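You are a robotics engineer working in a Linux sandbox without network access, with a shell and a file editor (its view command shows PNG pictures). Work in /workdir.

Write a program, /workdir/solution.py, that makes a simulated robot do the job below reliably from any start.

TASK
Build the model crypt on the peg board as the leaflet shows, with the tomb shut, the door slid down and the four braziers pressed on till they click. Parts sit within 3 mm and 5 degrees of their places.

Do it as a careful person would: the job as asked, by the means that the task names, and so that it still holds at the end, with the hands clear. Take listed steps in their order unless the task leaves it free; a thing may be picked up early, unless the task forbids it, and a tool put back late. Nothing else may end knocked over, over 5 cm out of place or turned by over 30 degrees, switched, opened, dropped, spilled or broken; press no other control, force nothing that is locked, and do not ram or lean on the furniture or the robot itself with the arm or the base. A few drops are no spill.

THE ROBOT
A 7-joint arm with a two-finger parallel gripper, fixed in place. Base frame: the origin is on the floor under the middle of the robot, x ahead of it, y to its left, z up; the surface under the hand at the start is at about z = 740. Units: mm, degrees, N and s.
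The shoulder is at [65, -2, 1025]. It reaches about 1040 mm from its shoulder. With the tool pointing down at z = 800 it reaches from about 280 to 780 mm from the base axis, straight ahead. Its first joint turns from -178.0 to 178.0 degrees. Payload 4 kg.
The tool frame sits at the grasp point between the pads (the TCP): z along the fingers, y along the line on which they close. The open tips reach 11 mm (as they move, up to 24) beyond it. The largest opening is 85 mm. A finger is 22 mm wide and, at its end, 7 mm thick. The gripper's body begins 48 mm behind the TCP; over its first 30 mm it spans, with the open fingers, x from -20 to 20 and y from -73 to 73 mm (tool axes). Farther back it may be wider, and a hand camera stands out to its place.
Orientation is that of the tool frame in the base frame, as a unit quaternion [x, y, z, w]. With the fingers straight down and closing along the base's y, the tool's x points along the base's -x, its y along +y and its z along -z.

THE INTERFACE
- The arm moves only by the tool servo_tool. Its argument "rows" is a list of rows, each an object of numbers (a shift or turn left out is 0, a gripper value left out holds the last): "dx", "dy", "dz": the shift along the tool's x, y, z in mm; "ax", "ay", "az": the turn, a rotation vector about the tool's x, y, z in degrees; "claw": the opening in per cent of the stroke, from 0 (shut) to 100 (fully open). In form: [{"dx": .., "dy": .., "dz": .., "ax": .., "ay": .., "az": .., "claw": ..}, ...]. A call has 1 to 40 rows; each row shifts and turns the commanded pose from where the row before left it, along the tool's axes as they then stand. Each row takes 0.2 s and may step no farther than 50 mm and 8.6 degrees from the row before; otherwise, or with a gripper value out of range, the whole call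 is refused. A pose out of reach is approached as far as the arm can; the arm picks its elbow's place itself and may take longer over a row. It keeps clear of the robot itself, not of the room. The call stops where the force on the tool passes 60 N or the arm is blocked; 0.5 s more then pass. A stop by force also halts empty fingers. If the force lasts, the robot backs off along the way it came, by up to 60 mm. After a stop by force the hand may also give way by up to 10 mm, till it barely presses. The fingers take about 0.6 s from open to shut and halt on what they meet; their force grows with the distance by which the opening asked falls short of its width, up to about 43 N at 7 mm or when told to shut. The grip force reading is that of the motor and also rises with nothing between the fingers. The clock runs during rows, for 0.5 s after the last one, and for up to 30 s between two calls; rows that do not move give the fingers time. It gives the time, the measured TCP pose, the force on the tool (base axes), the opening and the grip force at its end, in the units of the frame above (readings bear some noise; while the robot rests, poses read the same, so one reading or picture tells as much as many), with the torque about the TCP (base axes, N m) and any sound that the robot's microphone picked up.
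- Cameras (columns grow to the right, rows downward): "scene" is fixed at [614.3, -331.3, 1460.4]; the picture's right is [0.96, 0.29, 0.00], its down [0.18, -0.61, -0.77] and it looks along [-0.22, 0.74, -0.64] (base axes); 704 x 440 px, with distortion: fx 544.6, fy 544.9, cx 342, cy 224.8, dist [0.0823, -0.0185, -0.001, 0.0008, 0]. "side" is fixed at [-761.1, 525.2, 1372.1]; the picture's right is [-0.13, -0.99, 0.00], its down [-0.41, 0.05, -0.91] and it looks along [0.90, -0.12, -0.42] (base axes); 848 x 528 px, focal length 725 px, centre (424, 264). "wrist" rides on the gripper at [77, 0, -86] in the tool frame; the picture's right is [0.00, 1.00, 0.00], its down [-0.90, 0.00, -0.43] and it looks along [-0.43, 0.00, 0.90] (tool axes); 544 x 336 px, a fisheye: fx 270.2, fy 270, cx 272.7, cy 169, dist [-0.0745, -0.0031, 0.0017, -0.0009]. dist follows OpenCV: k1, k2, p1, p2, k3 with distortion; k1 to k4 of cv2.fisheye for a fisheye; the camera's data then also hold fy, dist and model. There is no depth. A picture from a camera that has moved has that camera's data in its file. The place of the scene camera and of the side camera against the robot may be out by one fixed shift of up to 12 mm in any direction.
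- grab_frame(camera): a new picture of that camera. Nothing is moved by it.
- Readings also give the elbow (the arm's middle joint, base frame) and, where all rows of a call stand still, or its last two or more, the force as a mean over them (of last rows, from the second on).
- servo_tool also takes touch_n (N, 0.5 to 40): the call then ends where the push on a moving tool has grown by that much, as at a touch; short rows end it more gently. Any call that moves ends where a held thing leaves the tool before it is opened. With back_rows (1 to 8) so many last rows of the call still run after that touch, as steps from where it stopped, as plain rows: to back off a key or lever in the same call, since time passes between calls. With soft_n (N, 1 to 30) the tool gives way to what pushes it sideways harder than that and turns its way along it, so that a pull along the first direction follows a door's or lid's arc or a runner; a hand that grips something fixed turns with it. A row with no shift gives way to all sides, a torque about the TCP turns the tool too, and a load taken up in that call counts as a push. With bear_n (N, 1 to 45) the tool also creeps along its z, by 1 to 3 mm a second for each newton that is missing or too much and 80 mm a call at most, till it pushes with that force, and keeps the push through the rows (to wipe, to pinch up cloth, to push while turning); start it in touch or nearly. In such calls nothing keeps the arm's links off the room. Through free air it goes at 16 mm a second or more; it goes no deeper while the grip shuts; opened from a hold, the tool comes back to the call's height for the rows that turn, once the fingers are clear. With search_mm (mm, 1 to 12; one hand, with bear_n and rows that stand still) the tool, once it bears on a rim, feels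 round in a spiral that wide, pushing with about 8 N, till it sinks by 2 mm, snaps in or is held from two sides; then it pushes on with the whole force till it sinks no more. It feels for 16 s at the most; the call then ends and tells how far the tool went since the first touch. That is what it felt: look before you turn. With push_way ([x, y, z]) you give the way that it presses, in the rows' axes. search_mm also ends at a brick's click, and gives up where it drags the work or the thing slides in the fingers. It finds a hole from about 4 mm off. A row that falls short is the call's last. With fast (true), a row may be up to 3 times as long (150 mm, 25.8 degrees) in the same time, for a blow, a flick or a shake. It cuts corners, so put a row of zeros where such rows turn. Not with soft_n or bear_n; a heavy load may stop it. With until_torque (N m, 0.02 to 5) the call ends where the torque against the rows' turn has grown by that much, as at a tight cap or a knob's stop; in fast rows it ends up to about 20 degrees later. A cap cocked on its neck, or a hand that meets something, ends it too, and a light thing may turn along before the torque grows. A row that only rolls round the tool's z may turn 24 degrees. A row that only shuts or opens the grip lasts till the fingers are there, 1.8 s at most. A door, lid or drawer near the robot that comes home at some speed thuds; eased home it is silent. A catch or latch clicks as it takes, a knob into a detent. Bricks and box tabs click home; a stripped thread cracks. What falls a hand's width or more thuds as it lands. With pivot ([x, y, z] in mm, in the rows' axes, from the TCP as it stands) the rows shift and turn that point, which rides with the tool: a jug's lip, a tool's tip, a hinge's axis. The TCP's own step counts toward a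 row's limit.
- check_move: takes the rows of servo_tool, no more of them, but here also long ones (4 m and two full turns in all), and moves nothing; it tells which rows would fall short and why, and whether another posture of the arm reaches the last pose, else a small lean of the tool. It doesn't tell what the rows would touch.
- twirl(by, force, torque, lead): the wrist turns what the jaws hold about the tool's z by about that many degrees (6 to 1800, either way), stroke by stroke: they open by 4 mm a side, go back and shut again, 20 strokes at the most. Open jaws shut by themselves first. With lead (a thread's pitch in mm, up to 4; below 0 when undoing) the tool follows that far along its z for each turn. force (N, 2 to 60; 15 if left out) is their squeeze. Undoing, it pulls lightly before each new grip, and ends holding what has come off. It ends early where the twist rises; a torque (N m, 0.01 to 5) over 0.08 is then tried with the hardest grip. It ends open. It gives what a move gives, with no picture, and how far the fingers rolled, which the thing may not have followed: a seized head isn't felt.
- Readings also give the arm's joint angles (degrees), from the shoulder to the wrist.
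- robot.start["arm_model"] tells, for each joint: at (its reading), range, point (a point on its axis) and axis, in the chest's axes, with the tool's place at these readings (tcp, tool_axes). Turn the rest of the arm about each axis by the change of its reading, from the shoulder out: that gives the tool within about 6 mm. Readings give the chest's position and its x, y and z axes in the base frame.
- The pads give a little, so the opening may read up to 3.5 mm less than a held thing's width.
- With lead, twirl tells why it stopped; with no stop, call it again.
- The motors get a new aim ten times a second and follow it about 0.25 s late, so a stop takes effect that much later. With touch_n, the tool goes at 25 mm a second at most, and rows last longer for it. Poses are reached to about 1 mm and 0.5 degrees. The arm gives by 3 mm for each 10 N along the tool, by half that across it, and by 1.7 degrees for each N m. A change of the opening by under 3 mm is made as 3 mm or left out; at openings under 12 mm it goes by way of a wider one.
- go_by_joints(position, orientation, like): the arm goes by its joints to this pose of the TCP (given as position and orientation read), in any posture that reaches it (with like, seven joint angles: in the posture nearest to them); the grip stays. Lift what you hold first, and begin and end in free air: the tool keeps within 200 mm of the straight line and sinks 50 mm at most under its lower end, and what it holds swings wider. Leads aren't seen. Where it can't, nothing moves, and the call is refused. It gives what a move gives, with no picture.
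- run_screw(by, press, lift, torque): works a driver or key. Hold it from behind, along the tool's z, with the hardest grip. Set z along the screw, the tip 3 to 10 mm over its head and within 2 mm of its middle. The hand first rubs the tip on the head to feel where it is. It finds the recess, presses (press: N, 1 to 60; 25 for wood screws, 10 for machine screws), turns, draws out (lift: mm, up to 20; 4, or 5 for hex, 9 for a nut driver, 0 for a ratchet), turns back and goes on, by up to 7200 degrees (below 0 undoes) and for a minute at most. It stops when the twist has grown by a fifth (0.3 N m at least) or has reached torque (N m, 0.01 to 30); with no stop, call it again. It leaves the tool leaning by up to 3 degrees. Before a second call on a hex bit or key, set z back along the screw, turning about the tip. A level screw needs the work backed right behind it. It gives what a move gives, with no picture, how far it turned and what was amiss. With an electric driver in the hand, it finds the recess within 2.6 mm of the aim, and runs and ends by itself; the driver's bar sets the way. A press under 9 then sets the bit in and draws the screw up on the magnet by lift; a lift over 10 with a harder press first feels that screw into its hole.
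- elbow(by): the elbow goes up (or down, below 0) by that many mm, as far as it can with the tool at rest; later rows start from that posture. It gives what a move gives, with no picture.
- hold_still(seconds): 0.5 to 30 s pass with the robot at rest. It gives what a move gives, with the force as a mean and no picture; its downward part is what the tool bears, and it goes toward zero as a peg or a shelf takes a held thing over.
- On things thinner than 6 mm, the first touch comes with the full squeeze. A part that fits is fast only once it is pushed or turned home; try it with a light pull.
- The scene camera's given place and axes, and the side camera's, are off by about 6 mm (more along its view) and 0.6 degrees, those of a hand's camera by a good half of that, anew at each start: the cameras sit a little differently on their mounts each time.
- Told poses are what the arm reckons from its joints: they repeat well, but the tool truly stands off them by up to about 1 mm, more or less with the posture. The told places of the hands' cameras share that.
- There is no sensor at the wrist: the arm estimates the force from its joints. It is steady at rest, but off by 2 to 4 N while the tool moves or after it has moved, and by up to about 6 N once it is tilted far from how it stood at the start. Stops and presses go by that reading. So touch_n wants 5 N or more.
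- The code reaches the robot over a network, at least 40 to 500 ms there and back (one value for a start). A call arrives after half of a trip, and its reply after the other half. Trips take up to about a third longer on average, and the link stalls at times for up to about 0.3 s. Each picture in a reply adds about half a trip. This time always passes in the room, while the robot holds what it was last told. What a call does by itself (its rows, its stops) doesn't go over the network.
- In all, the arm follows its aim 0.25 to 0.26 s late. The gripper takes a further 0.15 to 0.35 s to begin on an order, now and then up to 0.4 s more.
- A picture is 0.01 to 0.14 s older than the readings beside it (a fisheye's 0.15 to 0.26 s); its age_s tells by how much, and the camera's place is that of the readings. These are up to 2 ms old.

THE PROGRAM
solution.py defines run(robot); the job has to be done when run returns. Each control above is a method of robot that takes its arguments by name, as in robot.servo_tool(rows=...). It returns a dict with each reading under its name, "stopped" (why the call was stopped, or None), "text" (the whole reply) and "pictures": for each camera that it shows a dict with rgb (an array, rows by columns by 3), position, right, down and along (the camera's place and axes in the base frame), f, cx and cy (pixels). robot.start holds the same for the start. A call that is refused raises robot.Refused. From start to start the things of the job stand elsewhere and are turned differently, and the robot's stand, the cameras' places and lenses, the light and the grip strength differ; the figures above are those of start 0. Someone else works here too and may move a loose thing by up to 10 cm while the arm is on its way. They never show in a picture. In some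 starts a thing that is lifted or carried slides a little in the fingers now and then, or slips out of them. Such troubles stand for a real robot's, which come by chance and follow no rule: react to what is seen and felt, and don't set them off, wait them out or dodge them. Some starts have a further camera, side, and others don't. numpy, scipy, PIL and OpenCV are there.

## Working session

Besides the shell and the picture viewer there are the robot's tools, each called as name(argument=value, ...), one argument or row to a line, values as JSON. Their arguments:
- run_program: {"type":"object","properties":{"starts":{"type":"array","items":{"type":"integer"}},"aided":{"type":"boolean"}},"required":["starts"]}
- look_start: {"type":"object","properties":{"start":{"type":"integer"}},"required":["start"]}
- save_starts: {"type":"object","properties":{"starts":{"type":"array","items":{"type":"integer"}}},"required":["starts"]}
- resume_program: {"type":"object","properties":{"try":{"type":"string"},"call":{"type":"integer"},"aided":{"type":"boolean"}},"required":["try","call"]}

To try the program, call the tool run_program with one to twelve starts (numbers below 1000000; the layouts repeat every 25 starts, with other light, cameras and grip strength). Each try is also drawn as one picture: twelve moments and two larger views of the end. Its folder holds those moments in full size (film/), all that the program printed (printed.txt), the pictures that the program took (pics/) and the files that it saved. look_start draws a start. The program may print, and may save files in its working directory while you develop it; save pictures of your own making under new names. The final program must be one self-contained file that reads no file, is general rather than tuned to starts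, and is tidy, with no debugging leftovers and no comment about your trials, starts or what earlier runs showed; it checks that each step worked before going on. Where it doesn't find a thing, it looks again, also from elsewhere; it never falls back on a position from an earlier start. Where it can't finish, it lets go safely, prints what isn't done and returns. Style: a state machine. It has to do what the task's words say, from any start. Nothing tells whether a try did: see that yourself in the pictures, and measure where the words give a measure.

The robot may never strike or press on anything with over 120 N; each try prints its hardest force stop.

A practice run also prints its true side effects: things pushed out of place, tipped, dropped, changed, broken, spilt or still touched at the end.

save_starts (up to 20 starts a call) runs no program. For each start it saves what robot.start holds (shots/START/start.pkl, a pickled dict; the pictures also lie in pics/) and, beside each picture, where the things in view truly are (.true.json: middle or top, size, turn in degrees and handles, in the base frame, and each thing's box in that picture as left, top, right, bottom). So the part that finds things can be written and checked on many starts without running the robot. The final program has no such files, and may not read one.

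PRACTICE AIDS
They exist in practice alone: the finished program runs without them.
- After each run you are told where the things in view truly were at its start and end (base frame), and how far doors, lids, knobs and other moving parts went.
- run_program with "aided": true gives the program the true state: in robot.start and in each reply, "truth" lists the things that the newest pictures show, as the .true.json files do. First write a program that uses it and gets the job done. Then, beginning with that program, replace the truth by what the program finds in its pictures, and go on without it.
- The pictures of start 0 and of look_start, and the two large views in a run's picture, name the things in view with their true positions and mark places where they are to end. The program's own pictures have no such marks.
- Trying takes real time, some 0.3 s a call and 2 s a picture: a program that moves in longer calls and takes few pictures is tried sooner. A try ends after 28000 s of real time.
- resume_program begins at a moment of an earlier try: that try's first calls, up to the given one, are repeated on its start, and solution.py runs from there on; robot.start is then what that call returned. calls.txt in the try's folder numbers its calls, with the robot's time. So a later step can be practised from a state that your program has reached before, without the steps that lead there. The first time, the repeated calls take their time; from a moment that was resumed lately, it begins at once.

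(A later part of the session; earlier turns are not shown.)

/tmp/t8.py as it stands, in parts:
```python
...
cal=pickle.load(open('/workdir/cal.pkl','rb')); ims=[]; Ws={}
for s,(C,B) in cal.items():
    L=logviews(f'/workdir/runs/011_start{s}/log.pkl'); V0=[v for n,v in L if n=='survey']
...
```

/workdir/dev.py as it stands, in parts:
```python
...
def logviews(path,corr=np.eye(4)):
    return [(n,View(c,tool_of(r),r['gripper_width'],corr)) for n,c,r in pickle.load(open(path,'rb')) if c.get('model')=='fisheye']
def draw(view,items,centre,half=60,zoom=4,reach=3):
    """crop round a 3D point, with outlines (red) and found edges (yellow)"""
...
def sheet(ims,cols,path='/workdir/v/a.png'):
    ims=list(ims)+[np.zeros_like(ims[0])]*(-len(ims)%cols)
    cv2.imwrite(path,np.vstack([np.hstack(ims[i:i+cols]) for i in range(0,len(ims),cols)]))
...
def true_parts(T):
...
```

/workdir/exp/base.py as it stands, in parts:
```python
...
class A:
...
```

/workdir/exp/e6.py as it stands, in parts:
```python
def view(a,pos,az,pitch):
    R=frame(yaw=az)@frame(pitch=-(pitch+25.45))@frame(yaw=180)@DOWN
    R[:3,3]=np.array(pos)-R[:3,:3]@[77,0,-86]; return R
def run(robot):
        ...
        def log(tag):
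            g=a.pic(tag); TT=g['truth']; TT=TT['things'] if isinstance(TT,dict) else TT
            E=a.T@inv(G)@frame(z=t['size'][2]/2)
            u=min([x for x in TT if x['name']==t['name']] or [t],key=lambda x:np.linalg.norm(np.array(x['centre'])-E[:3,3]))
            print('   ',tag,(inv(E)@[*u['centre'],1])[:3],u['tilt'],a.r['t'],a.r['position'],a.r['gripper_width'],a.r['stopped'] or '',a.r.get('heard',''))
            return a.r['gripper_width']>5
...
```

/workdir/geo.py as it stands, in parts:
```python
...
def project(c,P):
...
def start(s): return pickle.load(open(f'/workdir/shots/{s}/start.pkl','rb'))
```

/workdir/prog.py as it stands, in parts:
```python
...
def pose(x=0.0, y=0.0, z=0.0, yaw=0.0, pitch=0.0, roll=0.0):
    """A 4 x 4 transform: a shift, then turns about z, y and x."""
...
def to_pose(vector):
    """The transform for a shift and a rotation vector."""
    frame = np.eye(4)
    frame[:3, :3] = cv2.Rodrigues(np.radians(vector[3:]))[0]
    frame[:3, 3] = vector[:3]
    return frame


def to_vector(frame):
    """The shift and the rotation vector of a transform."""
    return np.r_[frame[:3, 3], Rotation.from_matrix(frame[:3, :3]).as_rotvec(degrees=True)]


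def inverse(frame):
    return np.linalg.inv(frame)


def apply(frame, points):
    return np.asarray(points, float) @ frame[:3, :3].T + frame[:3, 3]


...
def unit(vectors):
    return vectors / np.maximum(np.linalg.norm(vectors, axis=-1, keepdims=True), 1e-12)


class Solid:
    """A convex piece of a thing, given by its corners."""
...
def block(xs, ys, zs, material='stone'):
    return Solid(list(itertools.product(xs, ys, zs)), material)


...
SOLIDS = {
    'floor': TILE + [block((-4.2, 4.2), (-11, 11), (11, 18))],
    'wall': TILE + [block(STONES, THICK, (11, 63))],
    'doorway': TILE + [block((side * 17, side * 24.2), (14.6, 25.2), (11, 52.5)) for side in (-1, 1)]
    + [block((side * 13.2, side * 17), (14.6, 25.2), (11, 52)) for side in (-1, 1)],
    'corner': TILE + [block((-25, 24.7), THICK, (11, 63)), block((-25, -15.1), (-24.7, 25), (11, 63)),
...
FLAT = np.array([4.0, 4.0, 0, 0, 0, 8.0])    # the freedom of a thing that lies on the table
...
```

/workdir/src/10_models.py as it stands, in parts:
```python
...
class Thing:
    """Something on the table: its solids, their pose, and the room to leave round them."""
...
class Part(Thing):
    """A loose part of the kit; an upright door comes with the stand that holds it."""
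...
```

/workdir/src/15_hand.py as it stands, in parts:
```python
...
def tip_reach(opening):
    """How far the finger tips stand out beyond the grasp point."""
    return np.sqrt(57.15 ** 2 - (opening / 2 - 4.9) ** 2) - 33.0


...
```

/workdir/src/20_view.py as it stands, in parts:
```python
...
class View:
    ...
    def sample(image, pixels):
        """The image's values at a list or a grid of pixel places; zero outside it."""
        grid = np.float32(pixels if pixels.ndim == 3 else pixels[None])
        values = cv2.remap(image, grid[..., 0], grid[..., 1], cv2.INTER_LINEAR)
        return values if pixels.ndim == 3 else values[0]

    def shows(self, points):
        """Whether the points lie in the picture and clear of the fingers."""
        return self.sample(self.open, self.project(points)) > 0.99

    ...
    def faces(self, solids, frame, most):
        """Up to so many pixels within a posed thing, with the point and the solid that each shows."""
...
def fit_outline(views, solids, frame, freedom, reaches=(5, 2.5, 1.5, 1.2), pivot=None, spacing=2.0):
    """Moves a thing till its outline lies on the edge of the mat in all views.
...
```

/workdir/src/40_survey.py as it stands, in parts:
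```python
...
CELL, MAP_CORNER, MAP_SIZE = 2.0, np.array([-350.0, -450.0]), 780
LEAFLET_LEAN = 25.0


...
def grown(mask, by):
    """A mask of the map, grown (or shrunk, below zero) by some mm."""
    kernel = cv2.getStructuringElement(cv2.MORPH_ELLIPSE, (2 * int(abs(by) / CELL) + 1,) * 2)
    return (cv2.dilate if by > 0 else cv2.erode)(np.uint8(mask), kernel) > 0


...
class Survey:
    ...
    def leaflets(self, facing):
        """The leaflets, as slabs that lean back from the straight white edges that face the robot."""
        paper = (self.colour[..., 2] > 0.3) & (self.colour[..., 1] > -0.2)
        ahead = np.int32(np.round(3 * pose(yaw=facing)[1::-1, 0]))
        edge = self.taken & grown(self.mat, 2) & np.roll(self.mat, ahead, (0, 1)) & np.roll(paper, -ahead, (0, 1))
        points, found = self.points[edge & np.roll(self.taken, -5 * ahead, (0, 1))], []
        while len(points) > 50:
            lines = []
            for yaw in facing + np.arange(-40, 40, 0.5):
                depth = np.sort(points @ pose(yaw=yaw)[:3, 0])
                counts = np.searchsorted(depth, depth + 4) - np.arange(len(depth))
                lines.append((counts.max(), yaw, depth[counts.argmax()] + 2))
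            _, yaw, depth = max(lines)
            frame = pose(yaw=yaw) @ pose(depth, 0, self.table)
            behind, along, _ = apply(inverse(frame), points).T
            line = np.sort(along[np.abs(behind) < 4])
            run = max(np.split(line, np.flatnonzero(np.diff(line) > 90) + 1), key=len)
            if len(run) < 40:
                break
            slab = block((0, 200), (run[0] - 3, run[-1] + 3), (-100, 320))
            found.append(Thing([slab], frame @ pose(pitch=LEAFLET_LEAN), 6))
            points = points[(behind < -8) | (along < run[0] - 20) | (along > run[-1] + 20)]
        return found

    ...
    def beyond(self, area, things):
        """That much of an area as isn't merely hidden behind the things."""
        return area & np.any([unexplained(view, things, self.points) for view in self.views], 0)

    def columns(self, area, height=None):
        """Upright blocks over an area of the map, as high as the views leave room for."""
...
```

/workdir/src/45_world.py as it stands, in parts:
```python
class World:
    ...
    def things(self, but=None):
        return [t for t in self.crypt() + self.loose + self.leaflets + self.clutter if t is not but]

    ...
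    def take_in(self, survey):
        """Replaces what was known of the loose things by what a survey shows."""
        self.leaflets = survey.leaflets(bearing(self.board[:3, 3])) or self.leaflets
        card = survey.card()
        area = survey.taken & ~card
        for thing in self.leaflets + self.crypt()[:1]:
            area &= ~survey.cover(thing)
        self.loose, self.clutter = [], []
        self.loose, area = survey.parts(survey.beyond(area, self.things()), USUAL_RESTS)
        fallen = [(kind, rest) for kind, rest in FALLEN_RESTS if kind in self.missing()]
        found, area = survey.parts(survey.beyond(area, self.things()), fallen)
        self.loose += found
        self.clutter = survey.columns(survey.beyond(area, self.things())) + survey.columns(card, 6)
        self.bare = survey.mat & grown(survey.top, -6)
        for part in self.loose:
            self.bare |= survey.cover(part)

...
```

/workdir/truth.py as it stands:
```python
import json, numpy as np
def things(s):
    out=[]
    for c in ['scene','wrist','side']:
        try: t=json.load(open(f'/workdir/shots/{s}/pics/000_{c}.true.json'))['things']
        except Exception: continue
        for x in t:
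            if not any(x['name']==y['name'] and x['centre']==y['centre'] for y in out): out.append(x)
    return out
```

View /workdir/v/a.png

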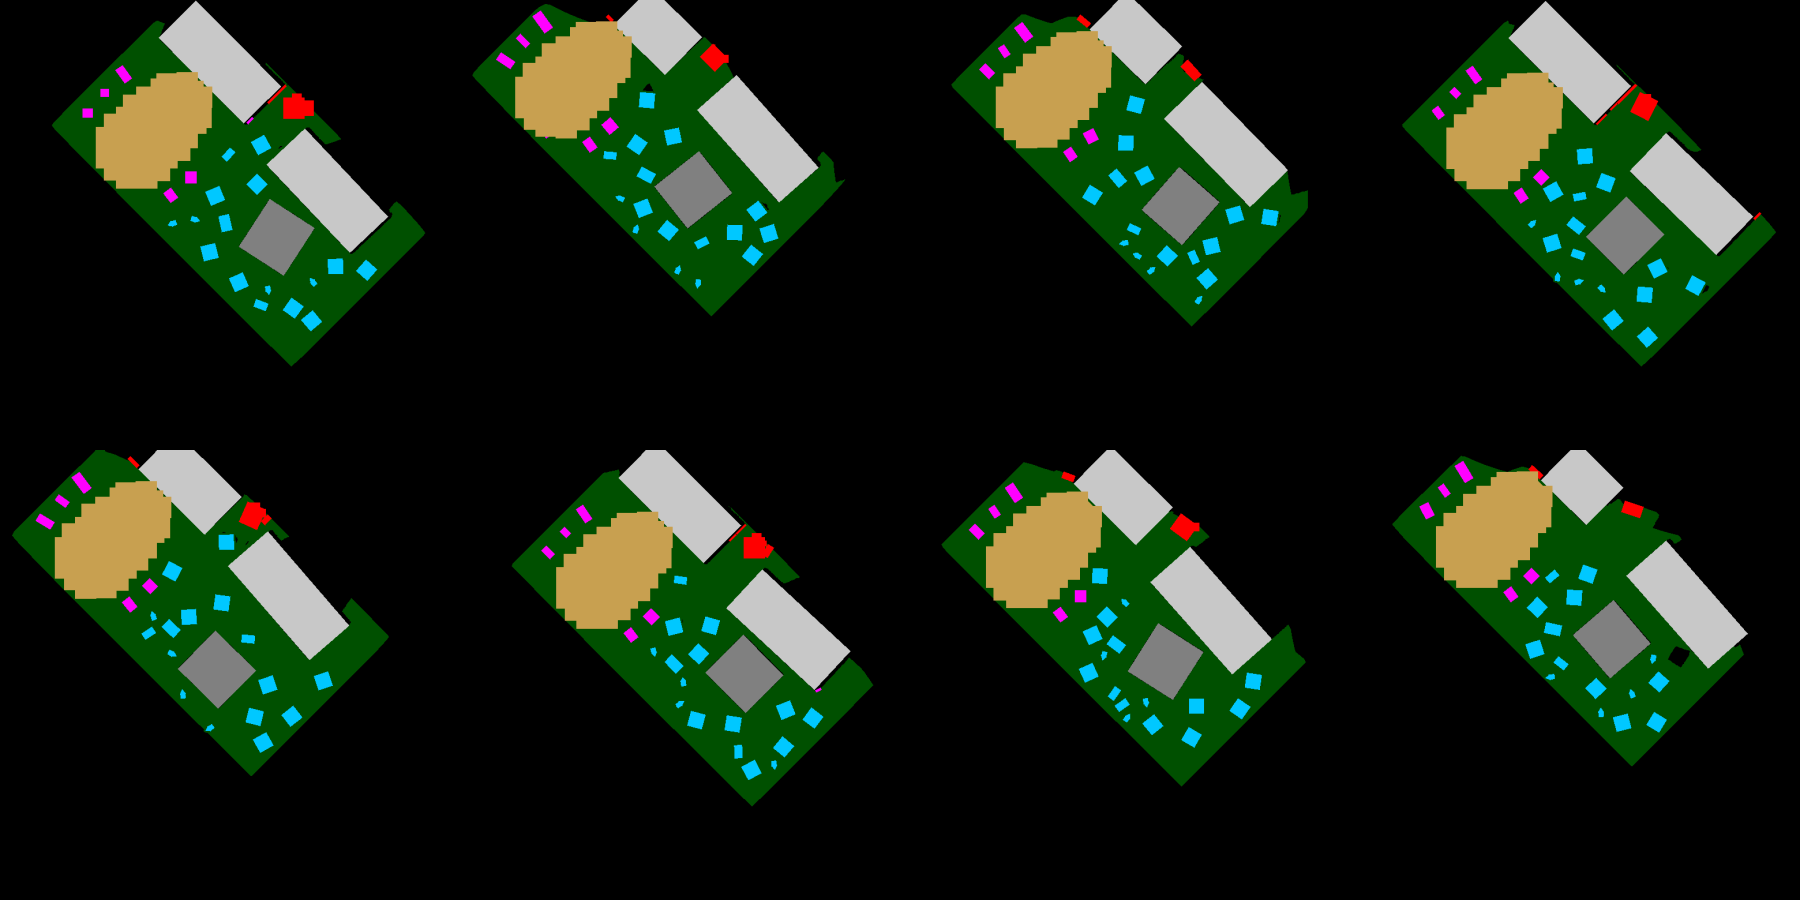

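```bash
cd /workdir; python - <<'E'
s=open('src/40_survey.py').read()
s=s.replace("""            slab = block((0, 200), (run[0] - 3, run[-1] + 3), (-100, 320))
            found.append(Thing([slab], frame @ pose(pitch=LEAFLET_LEAN), 6))
""","""            wedge = Solid([(x, y, z) for x, z in LEAFLET_SECTION for y in (run[0] - 9, run[-1] + 9)], 'stone')
            found.append(Thing([wedge], frame @ pose(pitch=LEAFLET_LEAN), 6))
""").replace("LEAFLET_LEAN = 25.0\n","LEAFLET_LEAN, LEAFLET_SECTION = 25.0, ((0, 0), (0, 320), (181, 85))\n").replace("as slabs that lean","as wedges that lean")
open('src/40_survey.py','w').write(s)
s=open('src/45_world.py').read()
s=s.replace("""        self.clutter = survey.columns(survey.beyond(area, self.things())) + survey.columns(card, 6)
""","""        area = grown(grown(survey.beyond(area, self.things()), -2), 2)
        self.clutter = survey.columns(area) + survey.columns(card, 6)
""")
open('src/45_world.py','w').write(s)
E
sed 's/in cal.items():/in list(cal.items())[-1:]:/; s/pickle.dump.*//' /tmp/t8.py > /tmp/t8b.py; python -m cProfile -s cumtime /tmp/t8b.py | head -45 | cut -c1-150
python - <<'E'
import sys; sys.path.insert(0,'/workdir')
from dev import *
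import geo
Ws=pickle.load(open('/workdir/worlds.pkl','rb')); ims=[]
for s in (1,8,11,21):
    r=geo.start(s); c=r['pictures']['scene']; im=c['rgb'][...,::-1].copy()
    for t in Ws[s].leaflets:
        y0,y1=t.solids[0].corners[[0,2],1]
        for lean,col in((0,(0,0,255)),(5,(255,0,0))):
            P=apply(t.pose@pose(pitch=lean),[(0,y0,0),(0,y0,320),(0,y1,320),(0,y1,0)]); cv2.polylines(im,[np.int32(geo.project(c,P))],True,col)
    ims.append(im)
sheet(ims,2)
E
```

```text
21 board [-0. -0.  0.] 2.4 26.9 leaf [(41, 438), (45, 231)] 16 cols [300, 60, 45, 50, 45, 40, 300]
    0.4445081656118017 set() 
         13352556 function calls (13336148 primitive calls) in 31.330 seconds

   Ordered by: cumulative time

   ncalls  tottime  percall  cumtime  percall filename:lineno(function)
    512/1    0.006    0.000   31.350   31.350 {built-in method builtins.exec}
        1    0.003    0.003   31.350   31.350 t8b.py:1(<module>)
        1    0.001    0.001   25.954   25.954 prog.py:764(take_in)
        2    0.046    0.023   24.056   12.028 prog.py:693(parts)
       30    0.010    0.000   23.898    0.797 prog.py:608(best_part)
      451    0.181    0.000   12.205    0.027 prog.py:537(judge)
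    29142    1.813    0.000    9.891    0.000 prog.py:85(rim)
     4836    0.228    0.000    8.458    0.002 prog.py:366(mask)
      455    0.238    0.001    8.112    0.018 prog.py:418(fit_outline)
     2217    0.170    0.000    7.928    0.004 prog.py:525(colour_agreement)
     2217    0.398    0.000    7.315    0.003 prog.py:376(faces)
     2710    0.092    0.000    4.854    0.002 prog.py:385(outline)
    87499    1.461    0.000    4.844    0.000 numeric.py:1556(cross)
    63451    3.071    0.000    4.276    0.000 prog.py:340(project)
      185    0.133    0.001    4.082    0.022 prog.py:595(placings)
    11160    3.812    0.000    3.812    0.000 {matchTemplate}
      481    0.004    0.000    3.747    0.008 prog.py:700(<genexpr>)
   263348    0.811    0.000    3.047    0.000 numeric.py:1482(moveaxis)
   109746    0.118    0.000    2.165    0.000 fromnumeric.py:51(_wrapfunc)
        2    0.339    0.170    2.144    1.072 prog.py:633(__init__)
   555887    1.261    0.000    1.972    0.000 numeric.py:1420(normalize_axis_tuple)
    11778    0.210    0.000    1.837    0.000 prog.py:438(misses)
       71    0.004    0.000    1.821    0.026 __init__.py:1(<module>)
     4927    0.060    0.000    1.820    0.000 prog.py:114(cast)
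     2217    0.022    0.000    1.778    0.001 numeric.py:625(argwhere)
        3    0.001    0.000    1.773    0.591 prog.py:708(beyond)
       27    0.020    0.001    1.769    0.066 prog.py:621(unexplained)
    21408    0.015    0.000    1.766    0.000 fromnumeric.py:2018(nonzero)
    21408    1.723    0.000    1.723    0.000 {method 'nonzero' of 'numpy.ndarray' objects}
    93086    0.466    0.000    1.530    0.000 prog.py:57(unit)
    18733    0.854    0.000    1.491    0.000 prog.py:72(cast)
    76753    1.041    0.000    1.376    0.000 _polynomial_impl.py:711(polyval)
   130578    0.658    0.000    1.339    0.000 _linalg.py:2623(norm)
   304038    1.245    0.000    1.245    0.000 {method 'reduce' of 'numpy.ufunc' objects}
        1    0.007    0.007    1.243    1.243 dev.py:11(logviews)
       33    0.485    0.015    1.220    0.037 prog.py:309(__init__)
     2710    0.411    0.000    0.885    0.000 prog.py:394(mat_edges)
    11935    0.142    0.000    0.862    0.000 prog.py:355(sample)
```

View /workdir/v/a.png

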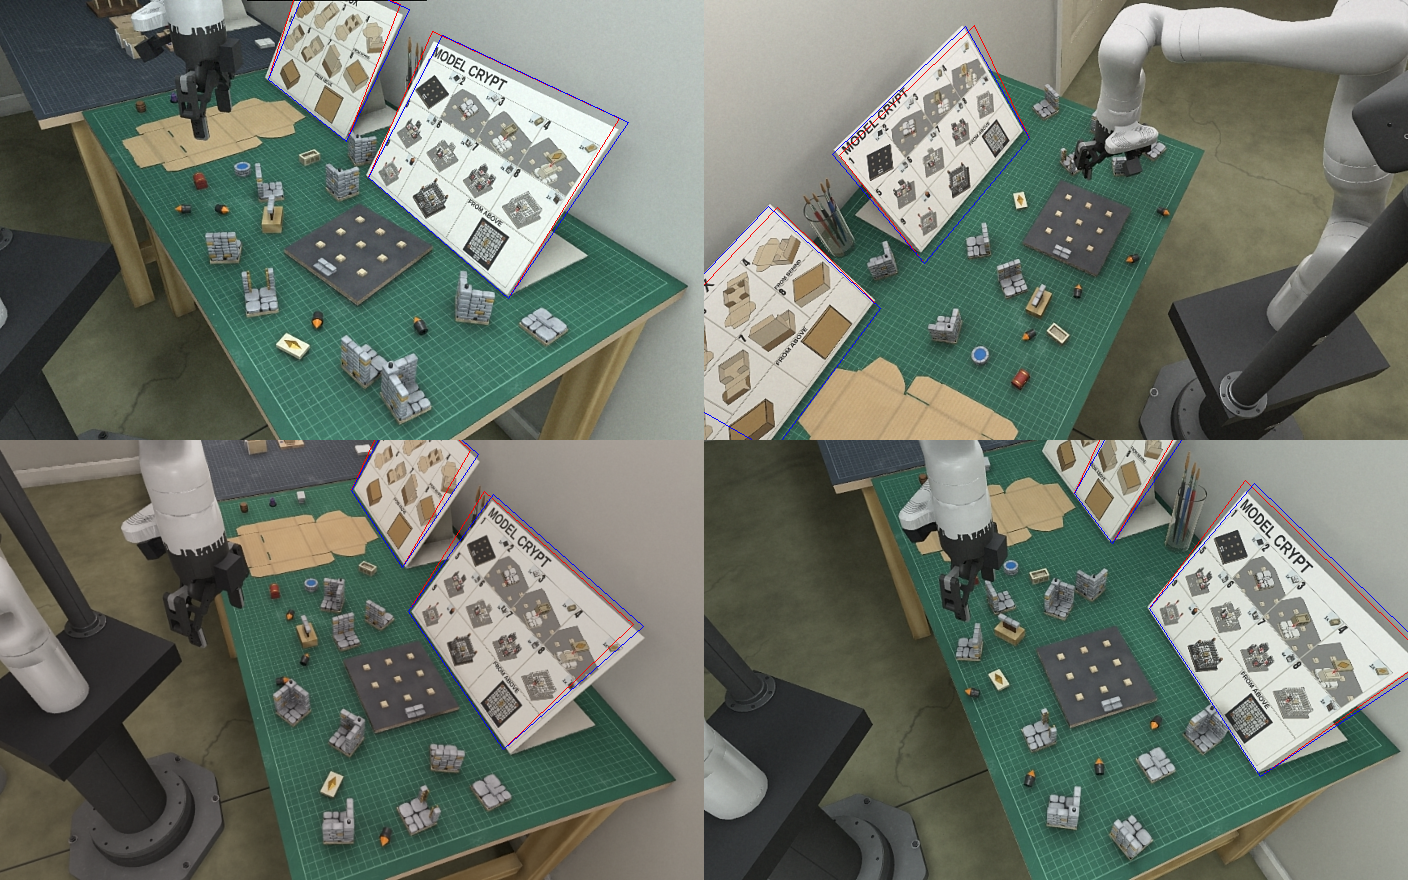

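```bash
cd /workdir; sed -i 's/LEAFLET_LEAN, LEAFLET_SECTION = 25.0, ((0, 0), (0, 320), (181, 85))/LEAFLET_LEAN, LEAFLET_SECTION = 27.0, ((0, 0), (0, 315), (178, 91))/' src/40_survey.py
cat > src/35_track.py <<'E'
class Appearance:
    """How a part looked as it was gripped, for telling later how it sits in the fingers."""

    def __init__(self, view, solids, frame):
        pixels, points, _ = view.faces(solids, frame, 2500)
        self.points = apply(inverse(frame), points)
        self.patches = np.unique(pixels // 14 @ [1, 1000], return_inverse=True)[1]
        self.colours = view.colour[pixels[:, 1], pixels[:, 0]]

    def details(self, colours, weights):
        """Colours less the mean of their patch, which leaves out the shading that comes and goes."""
        means = np.transpose([np.bincount(self.patches, weights * channel) for channel in colours.T])
        means /= np.bincount(self.patches, weights)[:, None] + 1e-6
        return unit(((colours - means[self.patches]) * weights[:, None]).ravel())

    def difference(self, view, frame):
        pixels = view.project(apply(frame, self.points))
        weights = view.sample(view.open, pixels)
        return self.details(view.sample(view.colour, pixels), weights) - self.details(self.colours, weights)

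    def match(self, view, frame):
        """The correlation between the view and how the part should look at a pose."""
        if len(self.points) < 30 or view.shows(apply(frame, self.points)).mean() < 0.4:
            return 0.0
        return 1 - 0.5 * np.sum(self.difference(view, frame) ** 2)

    def follow(self, view, grasp, opening):
        """The grasp that the view shows, from the one last known, and how well it matches."""
        pads = pose(z=tip_reach(opening) - 8)

        def slid(vector):
            return pads @ pose(vector[0], vector[3], vector[1], pitch=vector[2]) @ inverse(pads) @ inverse(grasp)

        def refined(start):
            def misses(vector):
                return np.r_[self.difference(view, view.tool @ slid(vector)), vector * (0.012, 0.012, 0.008, 0.2)]
            vector = least_squares(lambda v: misses(v - 100), start + 100, diff_step=0.002, max_nfev=15).x - 100
            return self.match(view, view.tool @ slid(vector)), tuple(vector)

        best = refined(np.zeros(4))
        if best[0] < 0.8:
            starts = np.array(list(itertools.product(range(-12, 13, 2), range(-9, 16, 3), (-16, -8, 0, 8, 16), [0])))
            order = np.argsort([-self.match(view, view.tool @ slid(start)) for start in starts])
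            other = max(refined(starts[k]) for k in order[:4])
            best = other if other[0] > best[0] + 0.1 else best
        return inverse(slid(best[1])), best[0]


E
cat > /tmp/t9.py <<'E'
import sys; sys.path.insert(0,'/workdir')
from dev import *
from truth import things
X=np.load('/workdir/cal0.npy'); C=to_pose(X[:6]); T=true_parts(things(0)); ims=[]
for run in ('006','007','010'):
    raw=[x for x in pickle.load(open(f'/workdir/runs/{run}_start0/log.pkl','rb')) if x[1].get('model')=='fisheye']; L=logviews(f'/workdir/runs/{run}_start0/log.pkl',C); A=None
    if run=='010': print([n for n,v in L])
    for (n,v),(_,_,r) in zip(L,raw):
        if n.startswith('pre'):
            k,P=min(T,key=lambda t:np.linalg.norm(t[1][:2,3]-v.tool[:2,3])); p=Part(k,P); f=fit_outline([v],p.solids,P,FLAT); P=f.pose
        elif n.startswith('grip'):
            g=fit_outline([v],p.solids,P,(1,1,0,0,0,1.5)); G=inverse(g.pose)@v.tool; A=Appearance(v,SOLIDS[k],g.pose); w=r['gripper_width']
            print(k,w,round(f.share,2),round(g.share,2),'pre->grip',to_vector(inverse(v.tool)@g.pose@inverse(P)@v.tool)[[0,1,5]],len(A.points),end=' ')
            ims.append(draw(v,[(SOLIDS[k],g.pose)],apply(v.tool,[0,0,25]),55,3))
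        elif A and n.split()[0] in('above','down'):
            t=time.time(); G2,m=A.follow(v,G,w); print('|',to_vector(inverse(G2)@G)[[0,2,4]],round(m,2),round(time.time()-t,1),end='\n' if n.startswith('down') else ' ')
sheet(ims,6)
E
python /tmp/t9.py
```

```text
floor 50.8 0.86 0.79 pre->grip [-0.1   0.61  0.15] 2280 | [ 0.55 -0.52  0.21] 0.9 0.0 | [-0.2   0.16  0.04] 0.93 0.0
tomb 24.0 0.82 0.93 pre->grip [-0.69  0.52  0.48] 1873 | [ 1.22 -1.47  0.95] 0.9 0.0 | [-0.1   0.57 -0.03] 0.91 0.0
lid 26.0 1.0 1.0 pre->grip [ 0.12 -0.12  0.13] 1805 | [-0.13  0.19 -0.01] 0.92 0.0 | [ 0.3  -0.66  0.37] 0.91 0.0
wall 11.2 0.9 0.88 pre->grip [-0.43  0.54  0.46] 2134 | [ 1.16 -1.63 -0.29] 0.84 0.0 | [ 0.9  -1.65 -0.34] 0.86 0.0
wall 11.2 0.96 0.9 pre->grip [0.14 0.09 0.37] 2240 | [-0.38  0.1   0.02] 0.91 0.0 | [ 0.1  -0.66 -0.05] 0.9 0.0
wall 10.8 0.86 0.84 pre->grip [-0.09 -0.06 -0.29] 2214 | [-0.15  0.35  0.21] 0.92 0.0 | [-0.31  0.29  0.2 ] 0.93 0.0
doorway 50.8 0.94 0.88 pre->grip [-0.28 -0.99  0.54] 2054 | [-0.84  0.42 -0.27] 0.85 0.0 | [-1.76  1.53  1.76] 0.76 0.4
corner 11.2 0.93 0.86 pre->grip [-0.86  0.48 -0.34] 1953 | [ 0.32 -0.27  0.25] 0.91 0.0 | [-0.2   0.21  0.25] 0.76 0.6
corner 11.2 0.95 0.91 pre->grip [-0.4  -0.51  0.37] 2260 | [-0.48  1.07  0.71] 0.8 0.0 | [-0.71  1.4   0.37] 0.81 0.0
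corner 11.2 0.81 0.83 pre->grip [-0.26 -0.12  0.14] 1945 | [-0.03 -0.69 -0.  ] 0.9 0.0 | [ 0.64 -0.63 -0.5 ] 0.69 0.6
door 11.2 0.98 1.01 pre->grip [-0.71  0.45 -0.07] 1567 | [ 0.5  -1.99  0.96] 0.72 0.5 | [-9.94 12.99 -4.45] 0.66 0.6
['searched', 'pressed', 'after']
```

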